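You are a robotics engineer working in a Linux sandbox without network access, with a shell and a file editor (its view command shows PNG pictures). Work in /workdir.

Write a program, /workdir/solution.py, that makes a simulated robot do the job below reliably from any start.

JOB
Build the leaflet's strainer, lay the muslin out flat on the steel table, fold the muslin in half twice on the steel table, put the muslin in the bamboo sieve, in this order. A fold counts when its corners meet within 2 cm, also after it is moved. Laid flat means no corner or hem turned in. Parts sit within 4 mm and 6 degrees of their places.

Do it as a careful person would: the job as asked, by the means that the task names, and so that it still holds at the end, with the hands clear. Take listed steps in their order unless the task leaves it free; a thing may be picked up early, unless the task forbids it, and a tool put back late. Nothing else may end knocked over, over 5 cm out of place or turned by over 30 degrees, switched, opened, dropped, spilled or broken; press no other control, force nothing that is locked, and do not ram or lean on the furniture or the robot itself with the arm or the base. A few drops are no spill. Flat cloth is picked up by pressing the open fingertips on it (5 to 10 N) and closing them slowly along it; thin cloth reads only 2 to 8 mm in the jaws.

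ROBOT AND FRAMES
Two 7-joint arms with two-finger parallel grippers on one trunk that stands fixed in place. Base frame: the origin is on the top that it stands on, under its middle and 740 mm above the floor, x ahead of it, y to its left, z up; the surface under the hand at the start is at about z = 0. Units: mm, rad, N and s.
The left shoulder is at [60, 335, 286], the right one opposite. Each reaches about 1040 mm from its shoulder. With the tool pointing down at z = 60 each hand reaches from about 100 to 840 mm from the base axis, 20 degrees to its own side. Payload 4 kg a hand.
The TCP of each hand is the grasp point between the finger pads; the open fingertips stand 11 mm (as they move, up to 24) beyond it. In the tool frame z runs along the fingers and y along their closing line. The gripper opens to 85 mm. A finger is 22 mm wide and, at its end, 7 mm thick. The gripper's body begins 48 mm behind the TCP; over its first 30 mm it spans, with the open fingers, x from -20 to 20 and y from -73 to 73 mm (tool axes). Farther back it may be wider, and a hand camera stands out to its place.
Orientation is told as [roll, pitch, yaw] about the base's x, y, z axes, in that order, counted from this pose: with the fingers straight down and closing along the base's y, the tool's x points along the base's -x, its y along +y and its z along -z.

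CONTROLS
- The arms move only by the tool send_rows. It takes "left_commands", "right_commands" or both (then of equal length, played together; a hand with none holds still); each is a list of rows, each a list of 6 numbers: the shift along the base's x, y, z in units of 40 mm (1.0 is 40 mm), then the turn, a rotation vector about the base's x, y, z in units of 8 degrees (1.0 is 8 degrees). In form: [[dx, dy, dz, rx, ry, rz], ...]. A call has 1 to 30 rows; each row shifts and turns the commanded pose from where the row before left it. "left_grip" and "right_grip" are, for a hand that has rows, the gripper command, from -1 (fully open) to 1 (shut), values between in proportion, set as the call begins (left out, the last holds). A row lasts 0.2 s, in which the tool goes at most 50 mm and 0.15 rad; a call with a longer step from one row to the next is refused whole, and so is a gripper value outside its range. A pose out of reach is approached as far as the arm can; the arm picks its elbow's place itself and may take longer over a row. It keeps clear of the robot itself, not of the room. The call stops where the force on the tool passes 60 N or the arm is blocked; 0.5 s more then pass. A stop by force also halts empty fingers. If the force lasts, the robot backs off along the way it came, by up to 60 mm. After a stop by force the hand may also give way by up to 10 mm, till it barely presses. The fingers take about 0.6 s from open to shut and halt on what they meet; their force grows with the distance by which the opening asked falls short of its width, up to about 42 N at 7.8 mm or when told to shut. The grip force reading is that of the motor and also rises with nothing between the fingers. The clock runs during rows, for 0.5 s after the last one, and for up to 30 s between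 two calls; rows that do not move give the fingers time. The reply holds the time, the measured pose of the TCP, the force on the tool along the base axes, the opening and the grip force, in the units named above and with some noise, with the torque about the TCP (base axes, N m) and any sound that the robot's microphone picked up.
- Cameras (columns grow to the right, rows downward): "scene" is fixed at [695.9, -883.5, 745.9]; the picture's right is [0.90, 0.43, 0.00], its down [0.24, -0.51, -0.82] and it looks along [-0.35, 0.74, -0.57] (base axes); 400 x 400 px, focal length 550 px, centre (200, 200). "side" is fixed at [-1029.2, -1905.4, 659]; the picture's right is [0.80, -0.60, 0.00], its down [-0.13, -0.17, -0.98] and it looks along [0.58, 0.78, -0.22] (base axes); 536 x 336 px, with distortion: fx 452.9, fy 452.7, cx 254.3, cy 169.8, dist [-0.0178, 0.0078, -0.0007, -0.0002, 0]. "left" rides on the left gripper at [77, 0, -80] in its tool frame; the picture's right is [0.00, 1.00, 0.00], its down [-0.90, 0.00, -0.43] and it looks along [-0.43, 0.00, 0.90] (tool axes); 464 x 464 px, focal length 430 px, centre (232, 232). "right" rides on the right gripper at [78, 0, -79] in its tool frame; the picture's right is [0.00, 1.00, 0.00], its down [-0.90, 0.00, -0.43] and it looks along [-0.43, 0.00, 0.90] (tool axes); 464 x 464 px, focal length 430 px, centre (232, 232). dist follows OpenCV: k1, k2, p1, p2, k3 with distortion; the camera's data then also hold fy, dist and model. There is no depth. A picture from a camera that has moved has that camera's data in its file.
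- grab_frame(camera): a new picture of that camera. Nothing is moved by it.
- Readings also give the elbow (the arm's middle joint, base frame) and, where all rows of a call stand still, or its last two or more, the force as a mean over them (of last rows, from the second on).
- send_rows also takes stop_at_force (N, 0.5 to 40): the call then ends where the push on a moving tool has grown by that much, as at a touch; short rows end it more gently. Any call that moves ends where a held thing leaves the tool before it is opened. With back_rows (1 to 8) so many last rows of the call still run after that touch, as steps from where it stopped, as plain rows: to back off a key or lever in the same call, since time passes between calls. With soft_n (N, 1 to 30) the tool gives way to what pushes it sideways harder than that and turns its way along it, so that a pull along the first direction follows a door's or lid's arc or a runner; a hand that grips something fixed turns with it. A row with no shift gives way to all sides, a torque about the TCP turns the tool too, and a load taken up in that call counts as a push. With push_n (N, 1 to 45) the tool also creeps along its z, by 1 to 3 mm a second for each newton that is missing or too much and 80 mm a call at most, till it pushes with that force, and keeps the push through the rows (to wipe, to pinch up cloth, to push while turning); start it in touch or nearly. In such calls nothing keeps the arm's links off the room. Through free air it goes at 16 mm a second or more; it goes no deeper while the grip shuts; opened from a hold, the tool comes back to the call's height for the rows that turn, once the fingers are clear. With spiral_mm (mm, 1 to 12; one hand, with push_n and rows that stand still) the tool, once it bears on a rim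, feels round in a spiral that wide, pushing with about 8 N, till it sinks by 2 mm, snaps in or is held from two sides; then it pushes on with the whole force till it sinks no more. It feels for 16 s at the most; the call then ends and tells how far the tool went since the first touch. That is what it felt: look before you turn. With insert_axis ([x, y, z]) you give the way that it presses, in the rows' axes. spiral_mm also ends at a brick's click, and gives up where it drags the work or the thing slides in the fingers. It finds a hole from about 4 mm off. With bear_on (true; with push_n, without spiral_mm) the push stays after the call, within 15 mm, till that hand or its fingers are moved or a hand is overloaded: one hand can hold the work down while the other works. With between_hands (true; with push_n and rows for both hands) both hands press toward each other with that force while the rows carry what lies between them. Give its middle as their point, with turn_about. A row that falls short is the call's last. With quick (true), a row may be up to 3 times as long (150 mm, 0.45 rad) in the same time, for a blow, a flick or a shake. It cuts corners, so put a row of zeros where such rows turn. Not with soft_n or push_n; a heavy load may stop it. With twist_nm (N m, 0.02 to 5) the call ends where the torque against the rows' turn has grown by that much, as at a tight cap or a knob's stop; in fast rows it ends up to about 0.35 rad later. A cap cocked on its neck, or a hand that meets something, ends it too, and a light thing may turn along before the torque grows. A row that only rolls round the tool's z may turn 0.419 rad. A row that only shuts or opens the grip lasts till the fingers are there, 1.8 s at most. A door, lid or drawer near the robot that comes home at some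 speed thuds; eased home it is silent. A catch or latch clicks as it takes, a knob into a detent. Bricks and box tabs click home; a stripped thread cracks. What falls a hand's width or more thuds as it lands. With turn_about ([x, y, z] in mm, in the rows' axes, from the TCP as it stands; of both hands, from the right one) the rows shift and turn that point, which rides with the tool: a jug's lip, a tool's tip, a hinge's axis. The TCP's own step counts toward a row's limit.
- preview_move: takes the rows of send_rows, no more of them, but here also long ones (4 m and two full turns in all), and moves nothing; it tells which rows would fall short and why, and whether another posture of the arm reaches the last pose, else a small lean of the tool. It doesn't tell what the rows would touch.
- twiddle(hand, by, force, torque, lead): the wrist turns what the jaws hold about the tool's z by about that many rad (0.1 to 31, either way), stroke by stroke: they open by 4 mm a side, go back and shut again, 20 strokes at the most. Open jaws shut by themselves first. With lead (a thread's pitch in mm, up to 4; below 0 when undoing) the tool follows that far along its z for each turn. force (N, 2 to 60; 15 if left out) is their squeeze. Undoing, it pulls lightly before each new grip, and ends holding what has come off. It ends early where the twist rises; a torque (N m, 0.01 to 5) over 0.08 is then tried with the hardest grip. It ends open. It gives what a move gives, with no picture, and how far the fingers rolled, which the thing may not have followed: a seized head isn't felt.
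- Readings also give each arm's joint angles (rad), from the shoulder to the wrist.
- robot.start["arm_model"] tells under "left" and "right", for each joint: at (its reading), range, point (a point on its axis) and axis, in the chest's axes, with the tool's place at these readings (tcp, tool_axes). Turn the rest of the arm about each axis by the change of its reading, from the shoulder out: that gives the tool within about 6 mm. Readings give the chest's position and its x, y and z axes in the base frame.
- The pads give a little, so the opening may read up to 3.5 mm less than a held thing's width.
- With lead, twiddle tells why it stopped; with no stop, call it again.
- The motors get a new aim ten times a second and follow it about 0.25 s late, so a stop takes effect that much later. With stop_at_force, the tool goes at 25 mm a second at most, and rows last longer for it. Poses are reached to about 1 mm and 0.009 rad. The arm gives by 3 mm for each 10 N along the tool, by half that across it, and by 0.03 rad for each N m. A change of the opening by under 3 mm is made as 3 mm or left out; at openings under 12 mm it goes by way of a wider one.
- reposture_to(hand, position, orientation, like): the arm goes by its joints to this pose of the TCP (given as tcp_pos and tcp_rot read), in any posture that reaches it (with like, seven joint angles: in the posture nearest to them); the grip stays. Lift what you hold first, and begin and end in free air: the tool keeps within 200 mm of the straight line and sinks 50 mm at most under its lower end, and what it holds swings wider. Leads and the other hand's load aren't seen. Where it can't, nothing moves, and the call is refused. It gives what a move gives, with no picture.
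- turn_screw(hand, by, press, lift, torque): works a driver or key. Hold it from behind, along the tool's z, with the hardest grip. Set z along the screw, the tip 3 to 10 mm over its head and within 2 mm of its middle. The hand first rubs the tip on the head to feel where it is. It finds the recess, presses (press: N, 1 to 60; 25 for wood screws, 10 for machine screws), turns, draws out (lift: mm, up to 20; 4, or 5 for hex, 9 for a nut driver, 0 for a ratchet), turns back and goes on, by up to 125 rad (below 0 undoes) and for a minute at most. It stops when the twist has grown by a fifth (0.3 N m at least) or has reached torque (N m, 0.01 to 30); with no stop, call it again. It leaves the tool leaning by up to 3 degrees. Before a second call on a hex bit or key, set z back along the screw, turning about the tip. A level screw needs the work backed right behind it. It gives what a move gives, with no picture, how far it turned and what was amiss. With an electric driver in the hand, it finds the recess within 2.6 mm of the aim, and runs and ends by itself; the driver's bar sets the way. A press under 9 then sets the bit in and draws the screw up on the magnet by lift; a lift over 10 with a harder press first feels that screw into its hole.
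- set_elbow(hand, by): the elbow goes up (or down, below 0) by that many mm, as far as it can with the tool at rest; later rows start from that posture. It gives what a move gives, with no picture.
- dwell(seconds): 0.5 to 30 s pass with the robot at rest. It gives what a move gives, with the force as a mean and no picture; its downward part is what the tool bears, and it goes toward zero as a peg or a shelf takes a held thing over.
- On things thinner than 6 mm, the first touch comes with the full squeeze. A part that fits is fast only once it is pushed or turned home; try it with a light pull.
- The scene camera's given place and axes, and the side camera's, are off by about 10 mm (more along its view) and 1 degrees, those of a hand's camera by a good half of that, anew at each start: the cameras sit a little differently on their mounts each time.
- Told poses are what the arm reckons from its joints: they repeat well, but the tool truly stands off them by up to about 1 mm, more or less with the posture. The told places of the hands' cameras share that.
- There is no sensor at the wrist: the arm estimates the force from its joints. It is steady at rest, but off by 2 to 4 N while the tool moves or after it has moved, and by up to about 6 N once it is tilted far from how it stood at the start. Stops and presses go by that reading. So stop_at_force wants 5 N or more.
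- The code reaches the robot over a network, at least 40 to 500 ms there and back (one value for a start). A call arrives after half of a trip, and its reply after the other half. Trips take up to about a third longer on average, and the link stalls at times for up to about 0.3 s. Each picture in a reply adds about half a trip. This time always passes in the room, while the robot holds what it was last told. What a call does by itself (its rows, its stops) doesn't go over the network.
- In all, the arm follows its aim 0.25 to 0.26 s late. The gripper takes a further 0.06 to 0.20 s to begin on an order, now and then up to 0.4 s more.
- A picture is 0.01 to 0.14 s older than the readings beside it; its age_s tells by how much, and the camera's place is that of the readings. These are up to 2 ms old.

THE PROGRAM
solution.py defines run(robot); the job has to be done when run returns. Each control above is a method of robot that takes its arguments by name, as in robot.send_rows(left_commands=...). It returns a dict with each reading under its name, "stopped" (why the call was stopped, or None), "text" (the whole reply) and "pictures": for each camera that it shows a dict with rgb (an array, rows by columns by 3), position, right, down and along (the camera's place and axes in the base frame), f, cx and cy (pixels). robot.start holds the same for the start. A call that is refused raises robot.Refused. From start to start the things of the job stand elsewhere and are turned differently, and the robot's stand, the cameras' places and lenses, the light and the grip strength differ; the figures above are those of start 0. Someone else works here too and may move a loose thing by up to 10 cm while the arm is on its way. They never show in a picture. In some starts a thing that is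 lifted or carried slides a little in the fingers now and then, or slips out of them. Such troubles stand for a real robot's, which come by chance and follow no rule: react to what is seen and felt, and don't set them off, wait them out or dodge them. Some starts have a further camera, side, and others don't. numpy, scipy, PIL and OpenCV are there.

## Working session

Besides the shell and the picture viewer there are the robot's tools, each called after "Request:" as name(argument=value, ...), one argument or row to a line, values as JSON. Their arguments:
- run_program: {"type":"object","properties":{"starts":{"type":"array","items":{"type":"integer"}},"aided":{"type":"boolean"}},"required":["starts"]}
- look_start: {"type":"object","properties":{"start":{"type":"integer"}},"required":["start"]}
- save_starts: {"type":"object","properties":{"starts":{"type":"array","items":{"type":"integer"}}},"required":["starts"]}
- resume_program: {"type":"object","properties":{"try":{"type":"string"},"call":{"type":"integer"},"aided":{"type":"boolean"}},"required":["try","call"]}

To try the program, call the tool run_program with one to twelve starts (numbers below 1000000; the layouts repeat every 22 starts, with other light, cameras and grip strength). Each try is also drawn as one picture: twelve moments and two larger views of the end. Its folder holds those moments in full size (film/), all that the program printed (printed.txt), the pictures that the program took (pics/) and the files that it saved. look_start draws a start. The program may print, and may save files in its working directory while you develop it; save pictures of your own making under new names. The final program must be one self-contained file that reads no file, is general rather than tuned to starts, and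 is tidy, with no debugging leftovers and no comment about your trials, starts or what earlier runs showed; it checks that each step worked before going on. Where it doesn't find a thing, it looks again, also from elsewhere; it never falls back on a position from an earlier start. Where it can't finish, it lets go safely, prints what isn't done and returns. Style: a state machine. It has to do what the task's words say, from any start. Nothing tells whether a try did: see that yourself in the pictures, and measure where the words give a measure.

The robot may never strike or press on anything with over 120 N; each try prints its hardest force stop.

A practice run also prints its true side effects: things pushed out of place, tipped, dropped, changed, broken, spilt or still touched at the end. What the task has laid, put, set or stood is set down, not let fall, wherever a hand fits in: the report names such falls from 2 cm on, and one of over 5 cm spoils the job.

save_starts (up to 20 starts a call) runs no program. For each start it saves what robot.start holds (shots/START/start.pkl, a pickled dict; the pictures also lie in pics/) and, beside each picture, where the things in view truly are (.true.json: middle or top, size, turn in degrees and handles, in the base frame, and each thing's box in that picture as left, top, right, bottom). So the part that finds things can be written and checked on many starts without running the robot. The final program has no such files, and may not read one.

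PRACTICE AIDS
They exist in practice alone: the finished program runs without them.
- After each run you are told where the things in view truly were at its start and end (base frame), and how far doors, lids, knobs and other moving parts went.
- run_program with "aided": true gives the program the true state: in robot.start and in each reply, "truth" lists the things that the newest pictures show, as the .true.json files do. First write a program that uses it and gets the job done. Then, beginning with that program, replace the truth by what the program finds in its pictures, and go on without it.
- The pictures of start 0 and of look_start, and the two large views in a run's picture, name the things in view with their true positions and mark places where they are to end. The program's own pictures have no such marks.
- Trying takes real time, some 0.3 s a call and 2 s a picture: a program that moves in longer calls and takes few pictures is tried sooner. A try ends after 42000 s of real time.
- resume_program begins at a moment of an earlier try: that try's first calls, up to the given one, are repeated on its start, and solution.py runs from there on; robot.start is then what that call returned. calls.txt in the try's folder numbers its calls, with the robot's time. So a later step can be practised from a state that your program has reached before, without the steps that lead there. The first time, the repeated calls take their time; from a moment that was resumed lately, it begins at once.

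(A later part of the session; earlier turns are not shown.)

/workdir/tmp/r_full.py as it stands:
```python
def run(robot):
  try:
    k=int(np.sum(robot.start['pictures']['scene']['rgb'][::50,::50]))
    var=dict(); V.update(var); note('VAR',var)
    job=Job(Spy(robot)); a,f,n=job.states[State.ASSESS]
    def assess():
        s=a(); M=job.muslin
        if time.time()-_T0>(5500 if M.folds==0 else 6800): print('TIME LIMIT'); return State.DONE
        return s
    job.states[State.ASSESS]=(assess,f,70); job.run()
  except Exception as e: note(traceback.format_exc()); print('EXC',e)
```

```bash
cd /workdir && sed -i 's/5500 if M.folds==0 else 6800/2500 if M.folds==0 else 3200/; s/var=dict();/var=dict(snap="c");/' tmp/r_full.py && cat tmp/r_full.py && tools/final.sh && tools/mk.sh tmp/r_full.py && sed -n 268,300p src/65_muslin.py && cat src/60_courses.py
```

```text
def run(robot):
  try:
    k=int(np.sum(robot.start['pictures']['scene']['rgb'][::50,::50]))
    var=dict(snap="c"); V.update(var); note('VAR',var)
    job=Job(Spy(robot)); a,f,n=job.states[State.ASSESS]
    def assess():
        s=a(); M=job.muslin
        if time.time()-_T0>(2500 if M.folds==0 else 3200): print('TIME LIMIT'); return State.DONE
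        return s
    job.states[State.ASSESS]=(assess,f,70); job.run()
  except Exception as e: note(traceback.format_exc()); print('EXC',e)
  2275  13621 112642 solution.py
        self.shifts, self.misses = self.shifts + 1, self.misses + 1
        lead = rim[(unit(rim - self.place) @ way).argmax()] - 35 * unit(way)
        starts = [(share, pose(*lead + share * (self.place - lead), 0, heading(way) + 90)) for share in (0, 0.5, 1)]
        self.slide(((abs(share - bool(self.folds)) + abs(turn) / 90, [start + pose(yaw=turn), start + pose(*way, 0, turn)])
                    for share, start in starts for turn in (0, 45, -45, 90)), WIDE_OPEN if self.is_in_shape() else 24)

    def slide_along(self, path):
        self.slide((turn / 300, [p + pose(yaw=turn) for p in path]) for turn in (0, 90))

    def turn(self):
        """Slides it round till its crease faces the robot."""
        self.slide_along(slide_to_hands(self.room, self.outline, self.towards(6)))

    # ---- smoothing

    def plan_stroke(self, end, outward, run, holds):
        best, plan, start = 2.0, None, end - run * outward
        run *= (self.room.distances(at_height(between(start, end, 30), 10)) > 28).cumprod().mean()
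        for rank, place in enumerate(holds or holds_for(self.outline.corners, start, outward)):
            for turn, (stroker, holder), yaw in itertools.product((90, 270, 0, 180), (HANDS, HANDS[::-1]),
                                                                  (heading(start - place), 180, 120, 240)):
                hold, first = unwound(holder, pose(*place, 0, yaw)), unwound(stroker, pose(*start, 0, heading(outward) + turn))
                extra = 0.15 * rank + 0.4 * (turn % 180 == 0)
                if extra < best:
                    stations = [{holder: hold, stroker: first + pose(*ahead * outward)} for ahead in (0, run)]
                    cost, course = plan_course(self.room, stations, best - extra, IN_A_STROKE)
                    if course:
                        best, plan = cost + extra - 0.05, (stroker, holder, course)
        return plan

    def stroke(self, end, outward, run, holds=(), sink=0.0):
        """Holds the cloth down with one hand and brushes outward just over it with the other. Tells whether they could reach."""
        arms, plan = self.arms, self.plan_stroke(end, outward, run, holds)


# ---------------------------------------------------------------- courses for the muslin

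HEM = 315   # the muslin's side

# The fingertips' way down with hanging cloth: how far beyond the middle of its place, how high, and how far pointing back.
TRAILING = ((-234, 330, 0), (-69, 150, 0), (92, 34, 20), (136, 8, 20))
LAYING = ((-230, 330, 45), (-230, 250, 45), (-150, 185, 38), (-69, 120, 30), (92, 34, 20), (136, 8, 20))
UNFURLING = ((-110, 420, 45), (-110, 350, 45), (0, 190, 35), (175, 34, 20), (215, 8, 20))
DRAPING = ((-170, 175, 45), (-170, 85, 45), (-65, 40, 35), (70, 8, 28))

# The folded muslin's corners are slid over the table's edge and taken there by their faces, with a level hand.
OVERHANG, BITE = 44, 26
FOUR_LAYERS = (2.45, 3.5)   # what they read between the fingers
# The fingertips' way up from there, and their way down along a diagonal of the sieve, going backwards.
LIFTING = ((0, -6, -90), (4, 25, -65), (25, 90, -35), (70, 170, -15), (100, 250, 0))
STOWING = ((104, 249, -20), (99, 189, -20), (33, 143, -25), (-34, 76, -30), (-62, 34, -33))


@dataclass(frozen=True)
class Stack:
    """How to handle the muslin with so many layers."""
    size: tuple
    opening: float   # of the fingers before a pinch
    skim: float      # the height at which a fingertip passes just over it
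    pinches: tuple   # at each end of a crease: how far ahead of it, how far inside the edge, and how far leaning out


STACKS = (Stack((HEM, HEM), 35, 2.5, ((1.2, 20, 0), (1.8, 20, 0))),
          Stack((HEM, 154), 50, 4.5, ((-0.5, 25, 9), (1, 17, 21))),
          Stack((154, 154), 30, 4.5, ()))
PROPPED = 5.8   # the opening from which shut fingers stand on a ridge of cloth


def span_of(poses):
    """From the right hand's fingertips to the left hand's."""
    return fingertips(poses["left"]) - fingertips(poses["right"])


def widened(poses, span):
    """The two hands' poses, with their fingertips so far apart."""
    way = span_of(poses)
    return {hand: p + pose(*SIDE[hand] * unit(way) * (span - length(way)) / 2) for hand, p in poses.items()}


def raised(poses, z):
    return {hand: p + pose(z=z) for hand, p in poses.items()}


@dataclass(frozen=True)
class Leeway:
    """How freely the hands may lean from their ideal poses."""
    give: tuple = (45, 45, 35)         # the yaw, pitch and roll that cost as much as a pose at the limit
    first: tuple = (YAW, PITCH, ROLL)  # the angles that may change at the first pose
    then: tuple = None                 # the give after that, if the hands should keep to their first lean


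AT_A_TIP = Leeway(first=(YAW, PITCH))
AT_AN_EDGE = Leeway((22, 40, 35), (PITCH,))
IN_A_FOLD = Leeway((22, 40, 35), (PITCH,), (8, 12, 22))
IN_A_STROKE = Leeway((45, 25, 35))
IN_A_SLIDE = Leeway((1, 40, 1), (PITCH,), (1, 1, 1))
HELD_FLAT = Leeway((8, 8, 30), ())


def plan_course(room, stations, limit=np.inf, leeway=Leeway()):
    """Leans the hands to suit, at each of these poses of their fingertips. Gives the cost and the hands' poses."""
    def leaning(station, leans):
        return {hand: holding(tip + lean) for (hand, tip), lean in zip(station.items(), leans)}

    hands = list(stations[0])
    leans = usual = np.zeros((len(hands), 6))
    give, worst, course = leeway.give, 0.0, []
    for station in stations:
        suited = [station] + stations[-1:] * bool(leeway.then and not course)

        def cost(leans, before=leans):
            return (max(awkwardness(room, leaning(each, leans)) for each in suited)
                    + ((np.vstack([leans - usual, leans - before])[:, 3:] / give) ** 2).sum() / 3)

        changes = [way * change.reshape(-1, 6) for j, change in enumerate(np.eye(leans.size)) for way in (6, -6)
                   if j % 6 in ((YAW, PITCH, ROLL) if course else leeway.first)]
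        least, improving = cost(leans), True
        while improving and least > 0.02:
            improving = False
            for change in changes:
                if (value := cost(leans + change)) < least - 0.003:
                    least, leans, improving = value, leans + change, True
        if len(suited) > 1:
            usual, give = leans, leeway.then
        course.append(leaning(station, leans))
        on_the_way = zip(*(between(course[-2:][0][hand], course[-1][hand], 4) for hand in hands))
        worst = max(worst, least, *(awkwardness(room, dict(zip(hands, pair))) for pair in on_the_way))
        if worst > limit:
            return np.inf, None
    return worst, course


# Which hand takes the left end of a line of cloth, and how each is turned to it.
TWO_HANDED = list(itertools.product((HANDS, HANDS[::-1]), itertools.product((90, 270), repeat=2)))
ONE_HANDED = [([hand], [yaw]) for hand in HANDS for yaw in (90, 270)]


def line(middle, span, splay=0.0):
    """The poses of the left and the right end of a line that lies across this pose, each so far turned outward."""
    return [placed(middle, pose(0, side * span / 2, 0, side * splay)) for side in (1, -1)]


def plan_line(room, lines, leeway, limit=4.0, holds=TWO_HANDED):
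    """The easiest way to hold a line of cloth by its ends and take it through these places: the cost and the course.

    Each place is given as the poses of the line's left and right end.
    """
    best = np.inf, None
    for hold in holds:
        stations = [{} for _ in lines]
        for ends, hand, yaw in zip(zip(*lines), *hold):
            tips = [placed(end, pose(yaw=yaw)) for end in ends]
            for station, tip in zip(stations, tips):
                station[hand] = tip + unwound(hand, tips[0]) - tips[0]
        cost, course = plan_course(room, stations, min(limit, best[0]), leeway)
        if course:
            best = cost, course
    return best


def edge_pose(left, right):
    """The pose midway between two points that has them to its left and its right."""
    return pose(*(left + right)[:2] / 2, 0, heading(left - right) - 90)


@dataclass
class Grasp:
    """Two places for pinching the muslin, in anticlockwise order, each as a pose that points out of the cloth."""
    places: list
    splay: float   # how far they are turned away from each other once the hem between them is straight
    span: float    # how far apart they are then

    @property
    def leeway(self):
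        return AT_A_TIP if self.splay else AT_AN_EDGE


def grasp_tips(a, b, inset):
    return Grasp([pose(*tip.place - inset * tip.outward, 0, heading(tip.outward)) for tip in (a, b)], 45, HEM - 28)


def grasp_hem(points):
    """Pinches square on a hem that runs through these points, near its ends."""
    inset, depth, lean, places = 28, 8.5, 2, []
    for run, side in ((points, -1), (points[::-1], 1)):
        near, place, far = (run[(length(run - run[0]) > inset + more).argmax()] for more in (-10, 0, 25))
        outward = side * across(unit(far - near))
        places.append(pose(*place - depth * outward, 0, heading(outward), lean))
    return Grasp(places, 0, HEM - 2 * inset)


def creases_of(outline, folds):
    """The ends of the lines that halve the cloth. Where it lies skewed, they are turned to share out the miss."""
    corners = outline.corners if folds else outline.extremes
    halves = (corners + np.roll(corners, -1, axis=0)) / 2
    for k in range(0, 4, 1 + folds):
        way = unit(halves[k - 1] - halves[k - 3])
        skew = (halves[k] - halves[k - 2]) @ way
        yield halves[[k, k - 2]] - np.outer((1, -1), 0.15 * skew * way)


def slide_to(room, outline, outward, places, cost=lambda place: 0):
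    """The way of the cloth's middle to where it has room to turn this side to the left, and on to the best of these places."""
    start, turn = pose(*outline.middle, 0, heading(outward)), wrap(90 - heading(outward))
    rim = to_local(start, at_height(outline.points, 5))
    goal = min((pose(*place, 0, start[YAW] + turn) for place in places),
               key=lambda p: cost(p[:2]) + max(0, 1 - room.distances(to_base(p, rim)).min() / 45))
    swept = np.vstack([to_base(pose(yaw=start[YAW] + share * turn), rim[::6]) for share in np.linspace(0, 1, 13)])
    swept = cv2.convexHull(np.float32(swept[:, :2]))[:, 0]
    swept = np.vstack(between(swept, np.roll(swept, 1, axis=0), 5))
    hubs = Grid((200, 0), (480, room.left_edge), 10).points.reshape(-1, 2)
    free = room.distances(at_height(hubs[:, None] + swept, 5).reshape(-1, 3)).reshape(len(hubs), -1).min(axis=1)
    free = np.minimum(free, room.left_edge + 30 - hubs[:, 1] - swept[:, 1].max())
    hub = hubs[(np.minimum(free, 35) - (length(hubs - goal[:2]) + length(hubs - start[:2])) / 20).argmax()]
    return [start, pose(*hub, 0, start[YAW]), pose(*hub, 0, goal[YAW]), goal]


def slide_to_edge(room, outline, corner):
    """The way to where this corner juts over the table's edge."""
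    y = room.left_edge + OVERHANG - length(corner - outline.middle)
    return slide_to(room, outline, corner - outline.middle, [(x, y) for x in (360, 340, 320, 300)])


def slide_to_hands(room, outline, outward):
    """The way to where the hands can come close together on the doubled cloth."""
    def cost(place):
        ends = {"left": pose(53, 0, 0, 180, -9), "right": pose(-60, 0, 0, 360, -21)}
        return awkwardness(room, {hand: holding(pose(*place) + end) for hand, end in ends.items()}) + length(place - [360, 200]) / 1000

    return slide_to(room, outline, outward, Grid((260, 160), (390, room.left_edge - 185), 20).points.reshape(-1, 2), cost)


def along(frame, path):
    """The poses of a path that is given by distance ahead, height and tilt."""
    return [placed(frame, pose(ahead, 0, z)) + pose(pitch=tilt) for ahead, z, tilt in path]


def plan_stowing(room, place, sieve):
    """The course for lifting the muslin from this place and laying it along a diagonal of the sieve."""
    up = along(pose(*place, 0, -90), LIFTING)
    down = along(pose(*sieve[:2], sieve[2] + 4, wrap(sieve[YAW], 90) - 45), STOWING)
    path = [*up, *between(up[-1] + pose(z=80), down[0], 4), *down[1:]]
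    return plan_line(room.without(PAN, BATTEN, SIEVE), [[p] for p in path], HELD_FLAT, holds=ONE_HANDED[:2])[1]


def trailing(start, middle, angle, path):
    """The way of a line of cloth up till it hangs free, over to a lane and down into it."""
    lane = pose(*middle, 0, start[YAW] + wrap(angle - start[YAW]))
    down = along(lane, path)
    up = start + pose(z=down[0][2])
    return [up, *between(up, down[0], 1 + int(abs(lane[YAW] - start[YAW]) / 35)), *down[1:]]


def lanes_in(room):
    """For each direction of laying, the cost and the best place for the muslin's middle."""
    middles, half = Grid((220, -60), (460, 300), 10).points.reshape(-1, 2), HEM / 2
    rim = half * np.array([p for p in itertools.product(np.linspace(-1, 1, 9), repeat=2) if 1 in np.abs(p)])
    corners = half * box_corners([(-1, 1)] * 2)
    lanes = []
    for angle in range(0, 360, 15):
        def laid(points):
            return middles[:, None] + points @ axes_of(pose(yaw=angle))[:2, :2].T

        def free(points, z):
            return room.distances(at_height(laid(points), z).reshape(-1, 3)).reshape(len(middles), -1)

        needs = ((free(rim, 10), 55, 45), (free(corners, 10), 70, 45), (free(rim, 160), 110, 55),
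                 (free(rim - [90, 0], 10), 25, 65), (room.left_edge - laid(corners)[..., 1], 50, 35),
                 (length(laid(corners) - SHOULDER["left"][:2]), 230, 90))
        costs = sum((np.maximum(margin - distances.min(axis=1), 0) / scale) ** 2 for distances, margin, scale in needs)
        costs += (length(middles - [360, 0]) / 900) ** 2
        lanes.append((costs.min(), angle, middles[costs.argmin()], TRAILING))
    for x in range(270, 381, 20):
        middle = np.array([x, room.left_edge - 200])
        free = room.distances(at_height(middle + rim, 10)).min()
        if free > 12:
            lanes.append((abs(x - 301) / 1e5 - 1.5 + (max(0, 55 - free) / 45) ** 2, 270, middle, LAYING))
    return lanes


def shortfall(outline):
    """By how much each of the outline's sides is too short."""
    return np.maximum(HEM - outline.sides, 0)


def strokes_for(outline, diagonal):
    """Strokes (end, direction, length) out to each corner that is turned in or too near its neighbour."""
    corners, missing = outline.corners, shortfall(outline)
    for k, dent in enumerate(outline.dents):
        hems, strokes = unit(corners[k] - corners[[(k + 1) % 4, k - 1]]), []
        for hem, other, short in zip(hems, hems[::-1], missing[[k, k - 1]]):
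            if short > 16 or dent > 12 and not diagonal:
                strokes.append((corners[k] - max(14, dent) * other + (15 + short) * hem, hem, min(2 * (dent + short) + 55, 150)))
        if diagonal and dent > 12:
            yield corners[k] + 8 * hems.sum(axis=0), unit(hems.sum(axis=0)), np.clip(2 * dent + 50, 75, 150)
        yield from strokes


def holds_for(corners, start, outward):
    """The best places for holding the cloth with these corners down against a stroke from this start."""
    places = (start - back * outward + side * aside * across(outward)
              for aside in (0, 40, 70, 100) for back in (140, 180, 110, 85, 60, 35) for side in (1, -1)[:1 + bool(aside)]
              if np.hypot(back, aside) > 80)
    return [place for place in places if cv2.pointPolygonTest(np.float32(corners), place.tolist(), True) > 20][:5]


def hem_cost(outline, a, b):
    """Low where the outline between two tips looks like a whole hem between two corners."""
    span = length(b.place - a.place)
    bulge = (outline.stretch(a, b) - a.place) @ -across(unit(b.place - a.place))
    return (max(HEM - 10 - span, 4 * (span - HEM - 5), 0) / 100 + bulge.max() / 30 - bulge.min() / 100
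            + sum(max(tip.angle - 92, (tip.angle - 92) / 6) for tip in (a, b)) / 40)
```

```bash
cd /workdir && cat src/30_outline.py && cat src/40_motion.py
```

```text
# ---------------------------------------------------------------- the muslin's outline

FINE = Grid((-20, -340), (700, 520), 1.5)


@dataclass
class Tip:
    """A place where the outline comes to a point."""
    place: np.ndarray
    outward: np.ndarray
    angle: float
    index: int


@dataclass
class Outline:
    points: np.ndarray        # 2 mm apart, anticlockwise
    hidden: np.ndarray = ()   # those of them beyond which no camera could see

    @cached_property
    def area(self):
        return cv2.contourArea(self.points)

    @cached_property
    def middle(self):
        moments = cv2.moments(self.points)
        return np.array([moments["m10"], moments["m01"]]) / moments["m00"]

    @cached_property
    def box(self):
        """The corners of the smallest rectangle round it, anticlockwise, with a long side first."""
        corners = cv2.boxPoints(cv2.minAreaRect(self.points)).astype(float)
        corners = corners[np.argsort(heading((corners - corners.mean(axis=0)).T))]
        return np.roll(corners, -length(np.diff(corners[:3], axis=0)).argmax(), axis=0)

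    @cached_property
    def size(self):
        return length(np.diff(self.box[:3], axis=0))

    @cached_property
    def corners(self):
        """Where the lines of its four sides meet, in the order of the box's corners."""
        lines = []
        for a, b in zip(self.box, np.roll(self.box, -1, axis=0)):
            along, inside = (self.points - a) @ (b - a) / length(b - a) ** 2, (self.points - self.middle) @ across(b - a)
            side = self.points[(np.abs(along - 0.5) < 0.38) & (inside < 0)]
            way, point = cv2.fitLine(side, cv2.DIST_HUBER, 0, 0.01, 0.01).reshape(2, 2)
            lines.append(np.cross([*point, 1], [*way, 0]))
        meetings = np.cross(np.roll(lines, 1, axis=0), lines)
        return meetings[:, :2] / meetings[:, 2:]

    @cached_property
    def sides(self):
        return length(np.roll(self.corners, -1, axis=0) - self.corners)

    @cached_property
    def extremes(self):
        """How far it reaches out at each corner, along both sides: hems may bow inward between these points."""
        axes, places = unit(np.diff(self.box[:3], axis=0)), []
        for corner in self.corners:
            ways, distances = axes * np.sign(axes @ (corner - self.middle))[:, None], length(self.points - corner)
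            places.append((self.points[distances < distances.min() + 18] @ ways.T).max(axis=0) @ ways)
        return np.array(places)

    @cached_property
    def dents(self):
        """How far the outline stays from each of its corners. A blunt tip counts for more."""
        short, blunt = (length(places[:, None] - self.points).min(axis=1) for places in (self.corners, self.extremes))
        return np.maximum(short, blunt + 5.5)

    @cached_property
    def tips(self):
        behind, ahead = (unit(sum(np.roll(self.points, way * k, axis=0) - self.points for k in range(8, 22)))
                         for way in (1, -1))
        angles = (heading(behind.T) - heading(ahead.T)) % 360
        sharpest = np.min([np.roll(angles, k) for k in range(-11, 12)], axis=0)
        return [Tip(self.points[k].astype(float), -unit(behind[k] + ahead[k]), angles[k], k)
                for k in np.flatnonzero((angles == sharpest) & (angles < 155))]

    def stretch(self, first, second):
        """The outline's points from one tip on to another."""
        return np.roll(self.points, -first.index, axis=0)[:(second.index - first.index) % len(self.points) + 1]


def rim_of(mask, grid):
    """Evenly spaced points round the mask's largest patch."""
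    rim = max(cv2.findContours(mask, cv2.RETR_EXTERNAL, cv2.CHAIN_APPROX_NONE)[0], key=len)[:, 0]
    points = gaussian_filter1d(grid.place(rim), 1.2, axis=0, mode="wrap")
    run = np.cumsum(length(points - np.roll(points, 1, axis=0)))
    return np.float32(np.column_stack([np.interp(np.arange(0, run[-1], 2), run, v, period=run[-1]) for v in points.T]))


def find_cloth(views, room):
    """The outline of what is warm in colour in every view of it and has a sharp edge, unlike the steel's reflections."""
    x, y = FINE.points.transpose(2, 0, 1)
    on_table = (x < room.wall - 10) & (y < room.left_edge - 6)
    maps, proofs = [], 0
    for k, view in enumerate(views):
        for solid in room.solids():
            view.hide(solid)
        glare = cv2.GaussianBlur(view.rgb[..., 0], (0, 0), 0.8) > 246
        maps.append(view.from_above(np.maximum(view.warmth, np.where(glare, 0.06, -1)), FINE, 2))
        from_elsewhere = all(length(view.told_place - other.told_place) > 120 for other in views[:k])
        proofs = proofs + view.from_above(np.where(glare, from_elsewhere, 2), FINE, 2)[0]
    seen = proofs > 1.5
    warmth = np.min([np.where(clear, warm, 1) for warm, clear in maps], axis=0) * (seen & on_table)
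    disc = cv2.getStructuringElement(cv2.MORPH_ELLIPSE, (9, 9))
    smooth = cv2.GaussianBlur(warmth, (0, 0), 1)
    contrast = np.max([cv2.morphologyEx(cv2.GaussianBlur(warm, (0, 0), 1), cv2.MORPH_GRADIENT, disc)
                       * cv2.erode(np.uint8(clear), disc, iterations=2) for warm, clear in maps], axis=0)
    best, core = 3.0, None
    for level in np.arange(0.015, 0.061, 0.005):
        patches = cv2.morphologyEx(np.uint8((smooth > level) & (smooth < 0.13)), cv2.MORPH_OPEN, np.ones((3, 3)))
        for rim in cv2.findContours(patches, cv2.RETR_EXTERNAL, cv2.CHAIN_APPROX_NONE)[0]:
            score = (np.minimum(contrast[rim[:, 0, 1], rim[:, 0, 0]], 0.06) - 0.025).sum()
            if score > best and cv2.contourArea(rim) * FINE.cell ** 2 > 2500:
                best, core = score, cv2.fillPoly(np.zeros_like(patches), [rim], 1)
    if core is None:
        return None
    high, low = cv2.dilate(smooth, disc), cv2.erode(smooth, disc)
    edge = (2 * warmth > high + low) & (high - low > 0.025)
    points = rim_of((cv2.dilate(core, disc) & edge) | cv2.erode(core, np.ones((3, 3))), FINE)
    hidden = sample(cv2.erode(np.uint8(seen), disc), FINE.pixel(points)[None])[0] < 0.5
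    return Outline(points, points[hidden])


def track(before, start, after, yaw, edge):
    """Where a pose on the cloth has gone in a slide, judged by the part of the outline that is short of the table's edge."""
    rim, seen = to_local(start, at_height(before.points, 0)), after.points[after.points[:, 1] < edge][::2]
    if len(seen) < 40:
        raise Setback("the muslin is not where it was slid to")
    found = least_squares(lambda v: length(to_base(pose(*v[:2], 0, v[2]), rim)[:, None, :2] - seen).min(axis=0), [*after.middle, yaw])
    note('track', found.x, found.fun.mean())
    if found.fun.mean() > 4:
        raise Setback("the muslin has lost its shape")
    return pose(*found.x[:2], 0, found.x[2])


def paler_than_bamboo(view):
    red, yellow = view.tint
    return (red < 0.18) & (yellow < 0.22)


def find_cloth_in(sieve, view):
    """The outline of what covers the sieve, as far as its rim, or None."""
    grid = Grid(tuple(sieve.pose[:2] - 130), tuple(sieve.pose[:2] + 130), 1.5)
    within = np.abs(to_local(sieve.pose, at_height(grid.points, sieve.pose[2]))).max(axis=-1) < 113
    cloth = within & (view.from_above(paler_than_bamboo(view), grid, sieve.pose[2] + 8)[0] > 0.5)
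    cloth = cv2.morphologyEx(np.uint8(cloth), cv2.MORPH_OPEN, np.ones((5, 5)))
    return Outline(rim_of(cloth, grid)) if cloth.sum() * grid.cell ** 2 > 2500 else None


def shade_behind(view, tip, outward):
    """How deep a shadow crosses the cloth a little behind its tip, as it does where a corner is doubled over."""
    strip = tip[:2] - np.arange(5, 45, 0.5)[:, None, None] * outward + np.arange(-3, 3.1, 0.5)[:, None] * across(outward)
    light = np.log(1 + sample(view.rgb.mean(axis=2), view.project(at_height(strip, tip[2]))).mean(axis=1))
    return (np.minimum(np.maximum.accumulate(light), np.maximum.accumulate(light[::-1])[::-1]) - light)[18:50].max()


def tip_height(views, corner, outward):
    """How high the cloth's tip stands over this place in the sieve, from where it seems to end in two low views."""
    line = corner[:2] + np.arange(-30, 150, 0.5)[:, None] * outward
    strip = at_height(line[:, None] + np.arange(-15, 15, 0.5)[:, None] * across(outward), corner[2])
    ends, slants = [], []
    for view in views:
        covered = (sample(paler_than_bamboo(view), view.project(strip)) > 0.5).any(axis=1)
        end, eye = line[covered.argmin()], view.camera()[0]
        ends.append(end @ outward)
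        slants.append((end - eye[:2]) @ outward / (eye[2] - corner[2]))
    return (ends[1] - ends[0]) / (slants[1] - slants[0])


def sharp_edges(view, grid):
    """The points of the grid that lie on a long, sharp edge. The steel's reflections are blurred."""
    light = sample(np.sqrt(view.balanced) @ [2, 0, -1], view.project(at_height(grid.points, 0)))
    fine, coarse = (np.hypot(*np.gradient(cv2.GaussianBlur(light, (0, 0), width))) for width in (1.3, 4))
    _, labels, stats, _ = cv2.connectedComponentsWithStats(np.uint8(fine - coarse > 0.09))
    return grid.points[(labels > 0) & (stats[labels, cv2.CC_STAT_AREA] > 60)]


def hem_beyond(view, point, outward, reach):
    """How far beyond the point the outermost sharp edge lies in a close view, or None."""
    steps = np.arange(-reach, reach, 0.3)
    lines = point + steps[:, None] * outward + np.arange(-8.5, 9, 0.5)[:, None, None] * across(outward)
    pixels = view.project(at_height(lines, 2))
    colours = sample(np.sqrt(view.balanced), pixels).reshape(7, 5, -1, 3).mean(axis=1)
    colours += 2 * (colours - colours.mean(axis=2, keepdims=True))
    fine, coarse = (gaussian_filter1d(colours, width, axis=1, order=1) for width in (2, 9))
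    visible = cv2.erode(sample(view.clear, pixels), np.ones((1, 15))).reshape(7, 5, -1).min(axis=1) > 0.99
    found = []
    for sharpness in (length(fine) - length(coarse)) * visible:
        peaks, _ = find_peaks(sharpness, height=max(0.15, 0.2 * sharpness.max()))
        found.extend(steps[peaks[-1:]])
    if len(found) > 3 and np.sort(np.abs(found - np.median(found)))[3] < 3:
        return np.median(found)
    return None


# ---------------------------------------------------------------- room and reach

SHOULDER = {hand: np.array([60.0, 335.0 * SIDE[hand], 286.0]) for hand in HANDS}
UPPER_ARM, FOREARM, HAND_LENGTH = 421, 314, 310
WIDE_OPEN, PINCH_OPENING = 85, 36
FINGER_WIDTH = 22
FINGERTIPS = 24   # how far the shut fingertips stand beyond the grasp point
PARKED = {"left": pose(400, 420, 320, 150), "right": pose(400, -440, 320, 210)}
ASIDE = pose(300, -640, 420, 150)   # the right hand's place while the left one is over the pan


def holding(tip):
    """The hand's pose in which its fingertips have this pose, with their lowest edge at its height."""
    edge = np.abs(axes_of(tip)[2, :2]) @ [11, 8]
    return pose(*to_base(tip, [0, 0, FINGERTIPS]) + [0, 0, edge], *tip[3:])


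def tip_of(p):
    """The other way round."""
    return 2 * p - holding(p)


def fingertips(p):
    return to_base(p, [0, 0, -FINGERTIPS])[:2]


def hand_balls(p, opening):
    """Balls (x, y, z, radius) that fill a hand, its camera and its wrist."""
    finger = opening / 2
    balls = [(-78, 0, 100, 20), (45, 0, 105, 24), (0, 0, 125, 40), (0, 0, 175, 38), (0, 0, 225, 38),
             (0, 0, 275, 48), (0, 0, 310, 55)]
    for side in (-1, 1):
        balls += [(-55, 28 * side, 155, 26), (0, 48 * side, 72, 22), (0, (finger + 18) * side, 32, 17),
                  (0, (finger + 2) * side, -6, 10)]
    balls = np.array(balls, float)
    return np.column_stack([to_base(p, balls[:, :3]), balls[:, 3]])


def gap(balls, others):
    return (length(balls[:, None, :3] - others[:, :3]) - balls[:, None, 3] - others[:, 3]).min()


def wrist_of(hand, p):
    """Where the wrist is, from the shoulder."""
    return to_base(p, [0, 0, HAND_LENGTH]) - SHOULDER[hand]


def unwound(hand, p):
    """The pose with its yaw counted within the one turn that the wrist can make."""
    bearing = heading(wrist_of(hand, p))
    return pose(*p[:3], bearing + (p[3] - bearing) % 360, *p[4:])


def forearm_to(wrist):
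    """The forearm's direction, with the elbow up."""
    reach = length(wrist)
    bend = np.clip((FOREARM ** 2 + reach ** 2 - UPPER_ARM ** 2) / (2 * FOREARM * reach), -1, 1)
    slope = np.arcsin(wrist[2] / reach) - np.arccos(bend)
    return np.append(unit(wrist[:2]) * np.cos(slope), np.sin(slope))


def arm_balls(hand, p, opening):
    """Balls that fill an arm and its hand, with room for the elbow to drift."""
    wrist = wrist_of(hand, p)
    elbow = wrist - FOREARM * forearm_to(wrist)
    points = np.vstack([between(wrist, elbow, 4), between(elbow, 0.5 * elbow, 2)])
    return np.vstack([hand_balls(p, opening), np.column_stack([points + SHOULDER[hand], (60, 66, 72, 76, 62, 55)])])


def strain(hand, p):
    """0 where the arm takes this pose with ease, 1 or more at its limits."""
    wrist = wrist_of(hand, p)
    reach, out = length(wrist), length(wrist[:2])
    kink = np.degrees(np.arccos(np.clip(-forearm_to(wrist) @ axes_of(p)[:, 2], -1, 1)))
    twist = abs(p[3] - heading(wrist) - 180)
    return max(0.0, (300 - reach) / 45, (reach - 680) / 42, (270 - out) / 110, (kink - 95) / 20,
               (twist - 140) / 30, (abs(heading(wrist)) - 80) / 30)


class Room:
    """What the hands have to keep clear of."""

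    POSTS = ((0, 0, 62, 120), (0, 0, 35, 800), (60, 330, 50, 340), (60, -330, 50, 340))  # x, y, radius, height

    def __init__(self):
        self.wall, self.right_edge, self.left_edge = np.inf, -np.inf, np.inf
        self.things = []

    def without(self, *shapes):
        room = copy.copy(self)
        room.things = [thing for thing in self.things if thing.shape not in shapes]
        return room

    def distances(self, points, ignore=()):
        """From each point to the nearest obstacle other than the table top."""
        nearest = self.wall - points[:, 0]
        for x, y, radius, height in self.POSTS:
            nearest = np.minimum(nearest, np.maximum(length(points[:, :2] - [x, y]) - radius, points[:, 2] - height))
        for thing in self.things:
            if thing not in ignore:
                local = to_local(thing.pose, points)
                for low, high in np.transpose(thing.shape.boxes, (0, 2, 1)):
                    beyond = np.maximum(low - local, local - high)
                    nearest = np.minimum(nearest, length(np.maximum(beyond, 0)) + np.minimum(beyond.max(axis=1), 0))
        return nearest

    def solids(self):
        """The corners of everything that may block a view."""
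        ring = direction(np.arange(0, 360, 30)).T
        posts = [np.vstack([at_height([x, y] + radius * ring, z) for z in (0, min(height, 340))])
                 for x, y, radius, height in self.POSTS]
        return posts + [thing.solids(4)[0] if thing.shape is LEAFLET else np.vstack(thing.solids(4)) for thing in self.things]

    def clearance(self, balls, ignore=()):
        return (self.distances(balls[:, :3], ignore) - balls[:, 3]).min()


def awkwardness(room, poses, ignore=()):
    """Near 0 where the hands take these poses with ease and in the clear, over 1 at the limit."""
    cost, bodies = 0.0, []
    for hand, p in poses.items():
        balls = arm_balls(hand, p, PINCH_OPENING)
        radii = balls[:, 3]
        off_table = np.where(radii > 10, np.maximum(balls[:, 2], balls[:, 1] - room.left_edge), np.inf)
        free = np.minimum(room.distances(balls[:, :3], ignore), off_table) - radii
        cost += strain(hand, p) ** 4 + 7 * max(0, 1 - (free / np.clip(1.3 * radii - 5, 12, 32)).min()) ** 2
        bodies.append(balls)
    if len(poses) > 1:
        crossed = (poses["right"] - poses["left"])[1]
        cost += (max(0, 35 - gap(*bodies)) / 18) ** 2 + (max(0, crossed) / 200) ** 2
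    return cost


def find_way(start, goal, clear, moving):
    """Waypoints for a pair of hands: straight, else over the top, else where branches from both ends meet."""
    if clear(start, goal):
        return [goal]
    trees = [[start]], [[goal]]
    for rise in (0, 70, 150):
        up, over = start.copy(), goal.copy()
        up[:, 2] = over[:, 2] = np.maximum(start, goal)[:, 2] + rise * moving[:, 0]
        if clear(start, up) and clear(goal, over):
            if clear(up, over):
                return [up, over, goal]
            trees[0].append([start, up])
            trees[1].append([goal, over])
    chance = np.random.default_rng(0)
    for k in range(2500):
        near, far = trees[k % 2], trees[1 - k % 2]
        branch = near[int(len(near) * chance.random() ** 2)]
        stride = chance.normal(size=(2, 6)) * pose(70, 70, 60, 25) * chance.random()
        node = branch[-1] + chance.random((2, 6)) ** 3 * (far[0][0] - branch[-1]) + moving * stride
        if clear(branch[-1], node):
            near.append(branch + [node])
            other = min(far, key=lambda other: length(other[-1] - node).sum() * (1 + chance.random()))
            if clear(node, other[-1]):
                way, kept = (near[-1] + other[::-1])[::1 - 2 * (k % 2)], [0]
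                while kept[-1] < len(way) - 1:
                    reached = (j for j in range(len(way) - 1, kept[-1] + 1, -1) if clear(way[kept[-1]], way[j]))
                    kept.append(next(reached, kept[-1] + 1))
                return [way[j] for j in kept[1:]]
    return None


def eye_pose(target, distance, yaw, tilt=0.0):
    """The hand's pose in which its camera looks at the target, so far tilted from straight down."""
    p = pose(yaw=yaw, pitch=25.5 - tilt)
    p[:3] = to_base(pose(*target, yaw, -tilt), [0, 0, distance]) - axes_of(p) @ [-77, 0, 80]
    return p


# ---------------------------------------------------------------- the arms

class Slipped(Setback):
    """What a hand held has left it."""


class Arms:
    def __init__(self, robot, room):
        self.robot, self.room = robot, room
        self.readings = robot.start
        self.mounts = {hand: pose() for hand in HANDS}
        self.casts = {}
        self.last_yaw = {hand: 180.0 for hand in HANDS}

    def pose(self, hand):
        roll, pitch, yaw = np.degrees(self.readings[hand + "_tcp_rot"])
        yaw = self.last_yaw[hand] + wrap(yaw - self.last_yaw[hand])
        return pose(*self.readings[hand + "_tcp_pos"], yaw, pitch, roll)

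    def opening(self, hand):
        return self.readings[hand + "_gripper_width"]

    def force(self, hand):
        return np.array(self.readings[hand + "_contact_force"], float)

    def balls(self, hand):
        return hand_balls(self.pose(hand), self.opening(hand))

    def play(self, paths, grips=None, despite_slips=False, **options):
        """Takes the hands through their poses, one a row. Tells whether a touch ended it early."""
        options.update({hand + "_grip": 1 - 2 * opening / WIDE_OPEN for hand, opening in (grips or {}).items()})
        done, aims = 0, {hand: self.pose(hand) for hand in paths}
        while done < max(map(len, paths.values())):
            commands = {}
            for hand, path in paths.items():
                poses = np.vstack([aims[hand], path[done:done + 30]])
                turns = Rotation.from_matrix([axes_of(b) @ axes_of(a).T for a, b in zip(poses, poses[1:])])
                rows = np.hstack([np.diff(poses[:, :3], axis=0) / 40, turns.as_rotvec(degrees=True) / 8])
                commands[hand + "_commands"], aims[hand] = rows.tolist(), poses[-1]
            self.readings = self.robot.send_rows(**commands, **options)
            stopped = self.readings["stopped"]
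            row = re.search(r"stopped in row (\d+)", self.readings["text"])
            done += int(row[1]) if row else 30
            self.last_yaw.update({hand: path[:done][-1][YAW] for hand, path in paths.items()})
            if stopped and "left the tool" in stopped:
                if not despite_slips:
                    raise Slipped(stopped)
                aims = {hand: self.pose(hand) for hand in paths}
                paths = {hand: [*between(aims[hand], path[:done][-1], 3), *path[done:]] for hand, path in paths.items()}
                done = 0
            elif stopped:
                if "near the other arm" in stopped or not options.keys() & {"stop_at_force", "spiral_mm"}:
                    raise Setback(stopped)
                return True
        return False

    def move(self, routes, step=45.0, grips=None, rest=1, **options):
        """Moves each hand in straight lines through its pose or poses, `step` mm a row."""
        routes = {hand: np.vstack([self.pose(hand), route]) for hand, route in routes.items()}
        paths = {hand: [] for hand in routes}
        for k in range(1, max(map(len, routes.values()))):
            legs = {hand: route[[min(k - 1, len(route) - 1), min(k, len(route) - 1)]] for hand, route in routes.items()}
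            count = max(max(length((b - a)[:3]) / step, turn_between(a, b) / 7.5) for a, b in legs.values())
            for hand, (a, b) in legs.items():
                paths[hand].extend(between(a, b, int(count) + 1))
        return self.play({hand: path + path[-1:] * rest for hand, path in paths.items()}, grips, **options)

    def shift(self, hands, by, **options):
        return self.move({hand: self.pose(hand) + pose(*by) for hand in hands}, **options)

    def grip(self, hands, opening, **options):
        self.shift(hands, (0, 0, 0), grips={hand: opening for hand in hands}, **{"rest": 0, **options})

    def route(self, goals, opening=None, load=None, ignore=()):
        """For each of these hands, the poses by which it gets to its goal in the clear, with the balls of its load."""
        start = np.array([self.pose(hand) for hand in HANDS])
        goal = np.array([goals.get(hand, p) for hand, p in zip(HANDS, start)])

        def trouble(pair):
            bodies, values = [], []
            for hand, p in zip(HANDS, pair):
                balls = arm_balls(hand, p, opening if hand in goals and opening else self.opening(hand))
                if hand in goals and load is not None:
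                    balls = np.vstack([balls, np.column_stack([to_base(p, load[:, :3]), load[:, 3]])])
                if hand in goals:
                    values += [15 - self.room.clearance(balls, ignore), 70 - (balls[:, 2] - balls[:, 3]).min(),
                               30 * (strain(hand, p) - 0.9)]
                bodies.append(balls)
            return np.array(values + [20 - gap(*bodies)])

        ends = [(end, np.maximum(trouble(end), 0) + 2) for end in (start, goal)]

        def limits(pair):
            """Only near its ends may the way be as tight as they are."""
            return np.max([tight if length((pair - end)[:, :3]).max() < 90 else np.minimum(tight, 10) for end, tight in ends], axis=0)

        def clear(a, b):
            pairs = between(a, b, int(length(b - a).max() / 20) + 1)
            return all((trouble(pair) < limits(pair)).all() for pair in itertools.chain(pairs[::-5], pairs))

        way = find_way(start, goal, clear, np.array([[hand in goals] for hand in HANDS]))
        if way is None:
            raise Setback("there is no clear way for the hands")
        return {hand: [pair[HANDS.index(hand)] for pair in way] for hand in goals}

    def travel(self, goals, opening=None):
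        """Takes empty hands through free air, and straightens an arm whose elbow has drifted on the way."""
        grips = None if opening is None else {hand: opening for hand in goals}
        self.move(self.route(goals, opening), grips=grips, rest=2)
        for hand, goal in goals.items():
            awry = abs(self.readings[hand + "_joint angles"][2]) > 0.9 or length(self.pose(hand) - goal) > 8
            balls = self.balls(hand)
            if awry and goal[2] > 200 and min(self.room.clearance(balls), gap(balls, self.balls(OTHER[hand]))) > 90:
                with suppress(self.robot.Refused):
                    self.reposture(hand, goal)
        self.check_arrival(goals)

    def check_arrival(self, goals, within=8):
        for hand, goal in goals.items():
            if length(self.pose(hand) - goal) > within:
                raise Setback(f"the {hand} hand fell short of its place")

    def reposture(self, hand, p):
        """Goes to a pose in free air, with the elbow up and the wrist unwound."""
        bearing = heading(wrist_of(hand, p))
        like = [-SIDE[hand] * np.radians(bearing), 0.2, 0, 1.6, 0, 1.3, -SIDE[hand] * np.radians(p[3] - bearing - 180)]
        self.readings = self.robot.reposture_to(hand=hand, position=p[:3].tolist(), like=[float(v) for v in like],
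                                                orientation=np.radians(wrap(p[:2:-1])).tolist())
        self.last_yaw[hand] = p[3]

    def park(self, *hands):
        away = {hand: PARKED[hand] for hand in hands if length(self.pose(hand) - PARKED[hand]) > 8}
        if away:
            self.travel(away)

    def drag(self, hand, path, opening, push=7):
        """Presses the fingertips on what lies under them in the first of these poses, and slides it through the others."""
        self.park(OTHER[hand])
        self.travel({hand: path[0] + pose(z=90)}, opening)
        self.move({hand: path[0] + pose(z=30)}, rest=0)
        self.move({hand: path[0] + pose(z=4)}, step=10, stop_at_force=9)
        self.shift([hand], (0, 0, 0), rest=6, push_n=push)
        self.move({hand: self.pose(hand) + np.subtract(path[1:], path[0])}, step=10, push_n=push, despite_slips=True)
        note('dragged', push, self.pose(hand) - path[-1], self.force(hand))
        self.shift([hand], (0, 0, 90), step=25, despite_slips=True)

    def settle(self):
        """Sets down whatever the hands hold, well within the table's edge, and takes them out of the way."""
        holders = [hand for hand in HANDS if 0.4 < self.opening(hand) < 22]
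        if holders:
            x, y = np.array([self.pose(hand)[:2] for hand in holders]).T
            inward = min(0, self.room.left_edge - 180 - y.max())
            self.shift(holders, (np.clip(260 - x.min(), 0, -inward / 3), inward, 0), step=25, despite_slips=True)
            self.shift(holders, (0, 0, 28 - min(self.pose(hand)[2] for hand in holders)), step=10,
                       stop_at_force=9, despite_slips=True)
            self.grip(holders, PINCH_OPENING, rest=1)
        low = [hand for hand in HANDS if self.pose(hand)[2] < 200]
        if low:
            self.shift(low, (0, 0, 70), step=25)
        self.park(*HANDS)

    def viewpoint(self, hand, target, distance, yaws=range(0, 360, 30), tilts=(0, 12, 25)):
        """The easiest pose for looking at the target, from nearer if need be. The first of the tilts is preferred."""
        def cost(p):
            balls = hand_balls(p, WIDE_OPEN)
            tight = max(0, 30 - self.room.clearance(balls), 50 - gap(balls, self.balls(OTHER[hand])))
            return (3 * strain(hand, p) ** 2 + tight / 10 + abs(p[3] - self.pose(hand)[3]) / 400
                    + abs(p[4] - poses[0][4]) / 60)

        for nearer in range(0, 121, 30):
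            poses = [unwound(hand, eye_pose(target, distance - nearer, yaw, tilt)) for tilt in tilts for yaw in yaws]
            best = min(poses, key=cost)
            if strain(hand, best) < 0.85:
                break
        return best

    def look(self, hand):
        picture = self.robot.grab_frame(camera=hand)["pictures"][hand]
        view = View(picture, hand, self.mounts[hand], self.casts.get(hand))
        for box in finger_boxes(self.opening(hand)):
            view.hide(to_base(self.pose(hand), box_corners(box)))
        for *centre, radius in self.balls(OTHER[hand]):
            view.hide(centre + box_corners([(-radius, radius)] * 3) @ view.told_axes.T)
        return view

    def look_from(self, viewpoints):
        self.travel(viewpoints, WIDE_OPEN)
        return [self.look(hand) for hand in viewpoints]

    def look_at(self, hand, *where, **how):
        return self.look_from({hand: self.viewpoint(hand, *where, **how)})[0]
```

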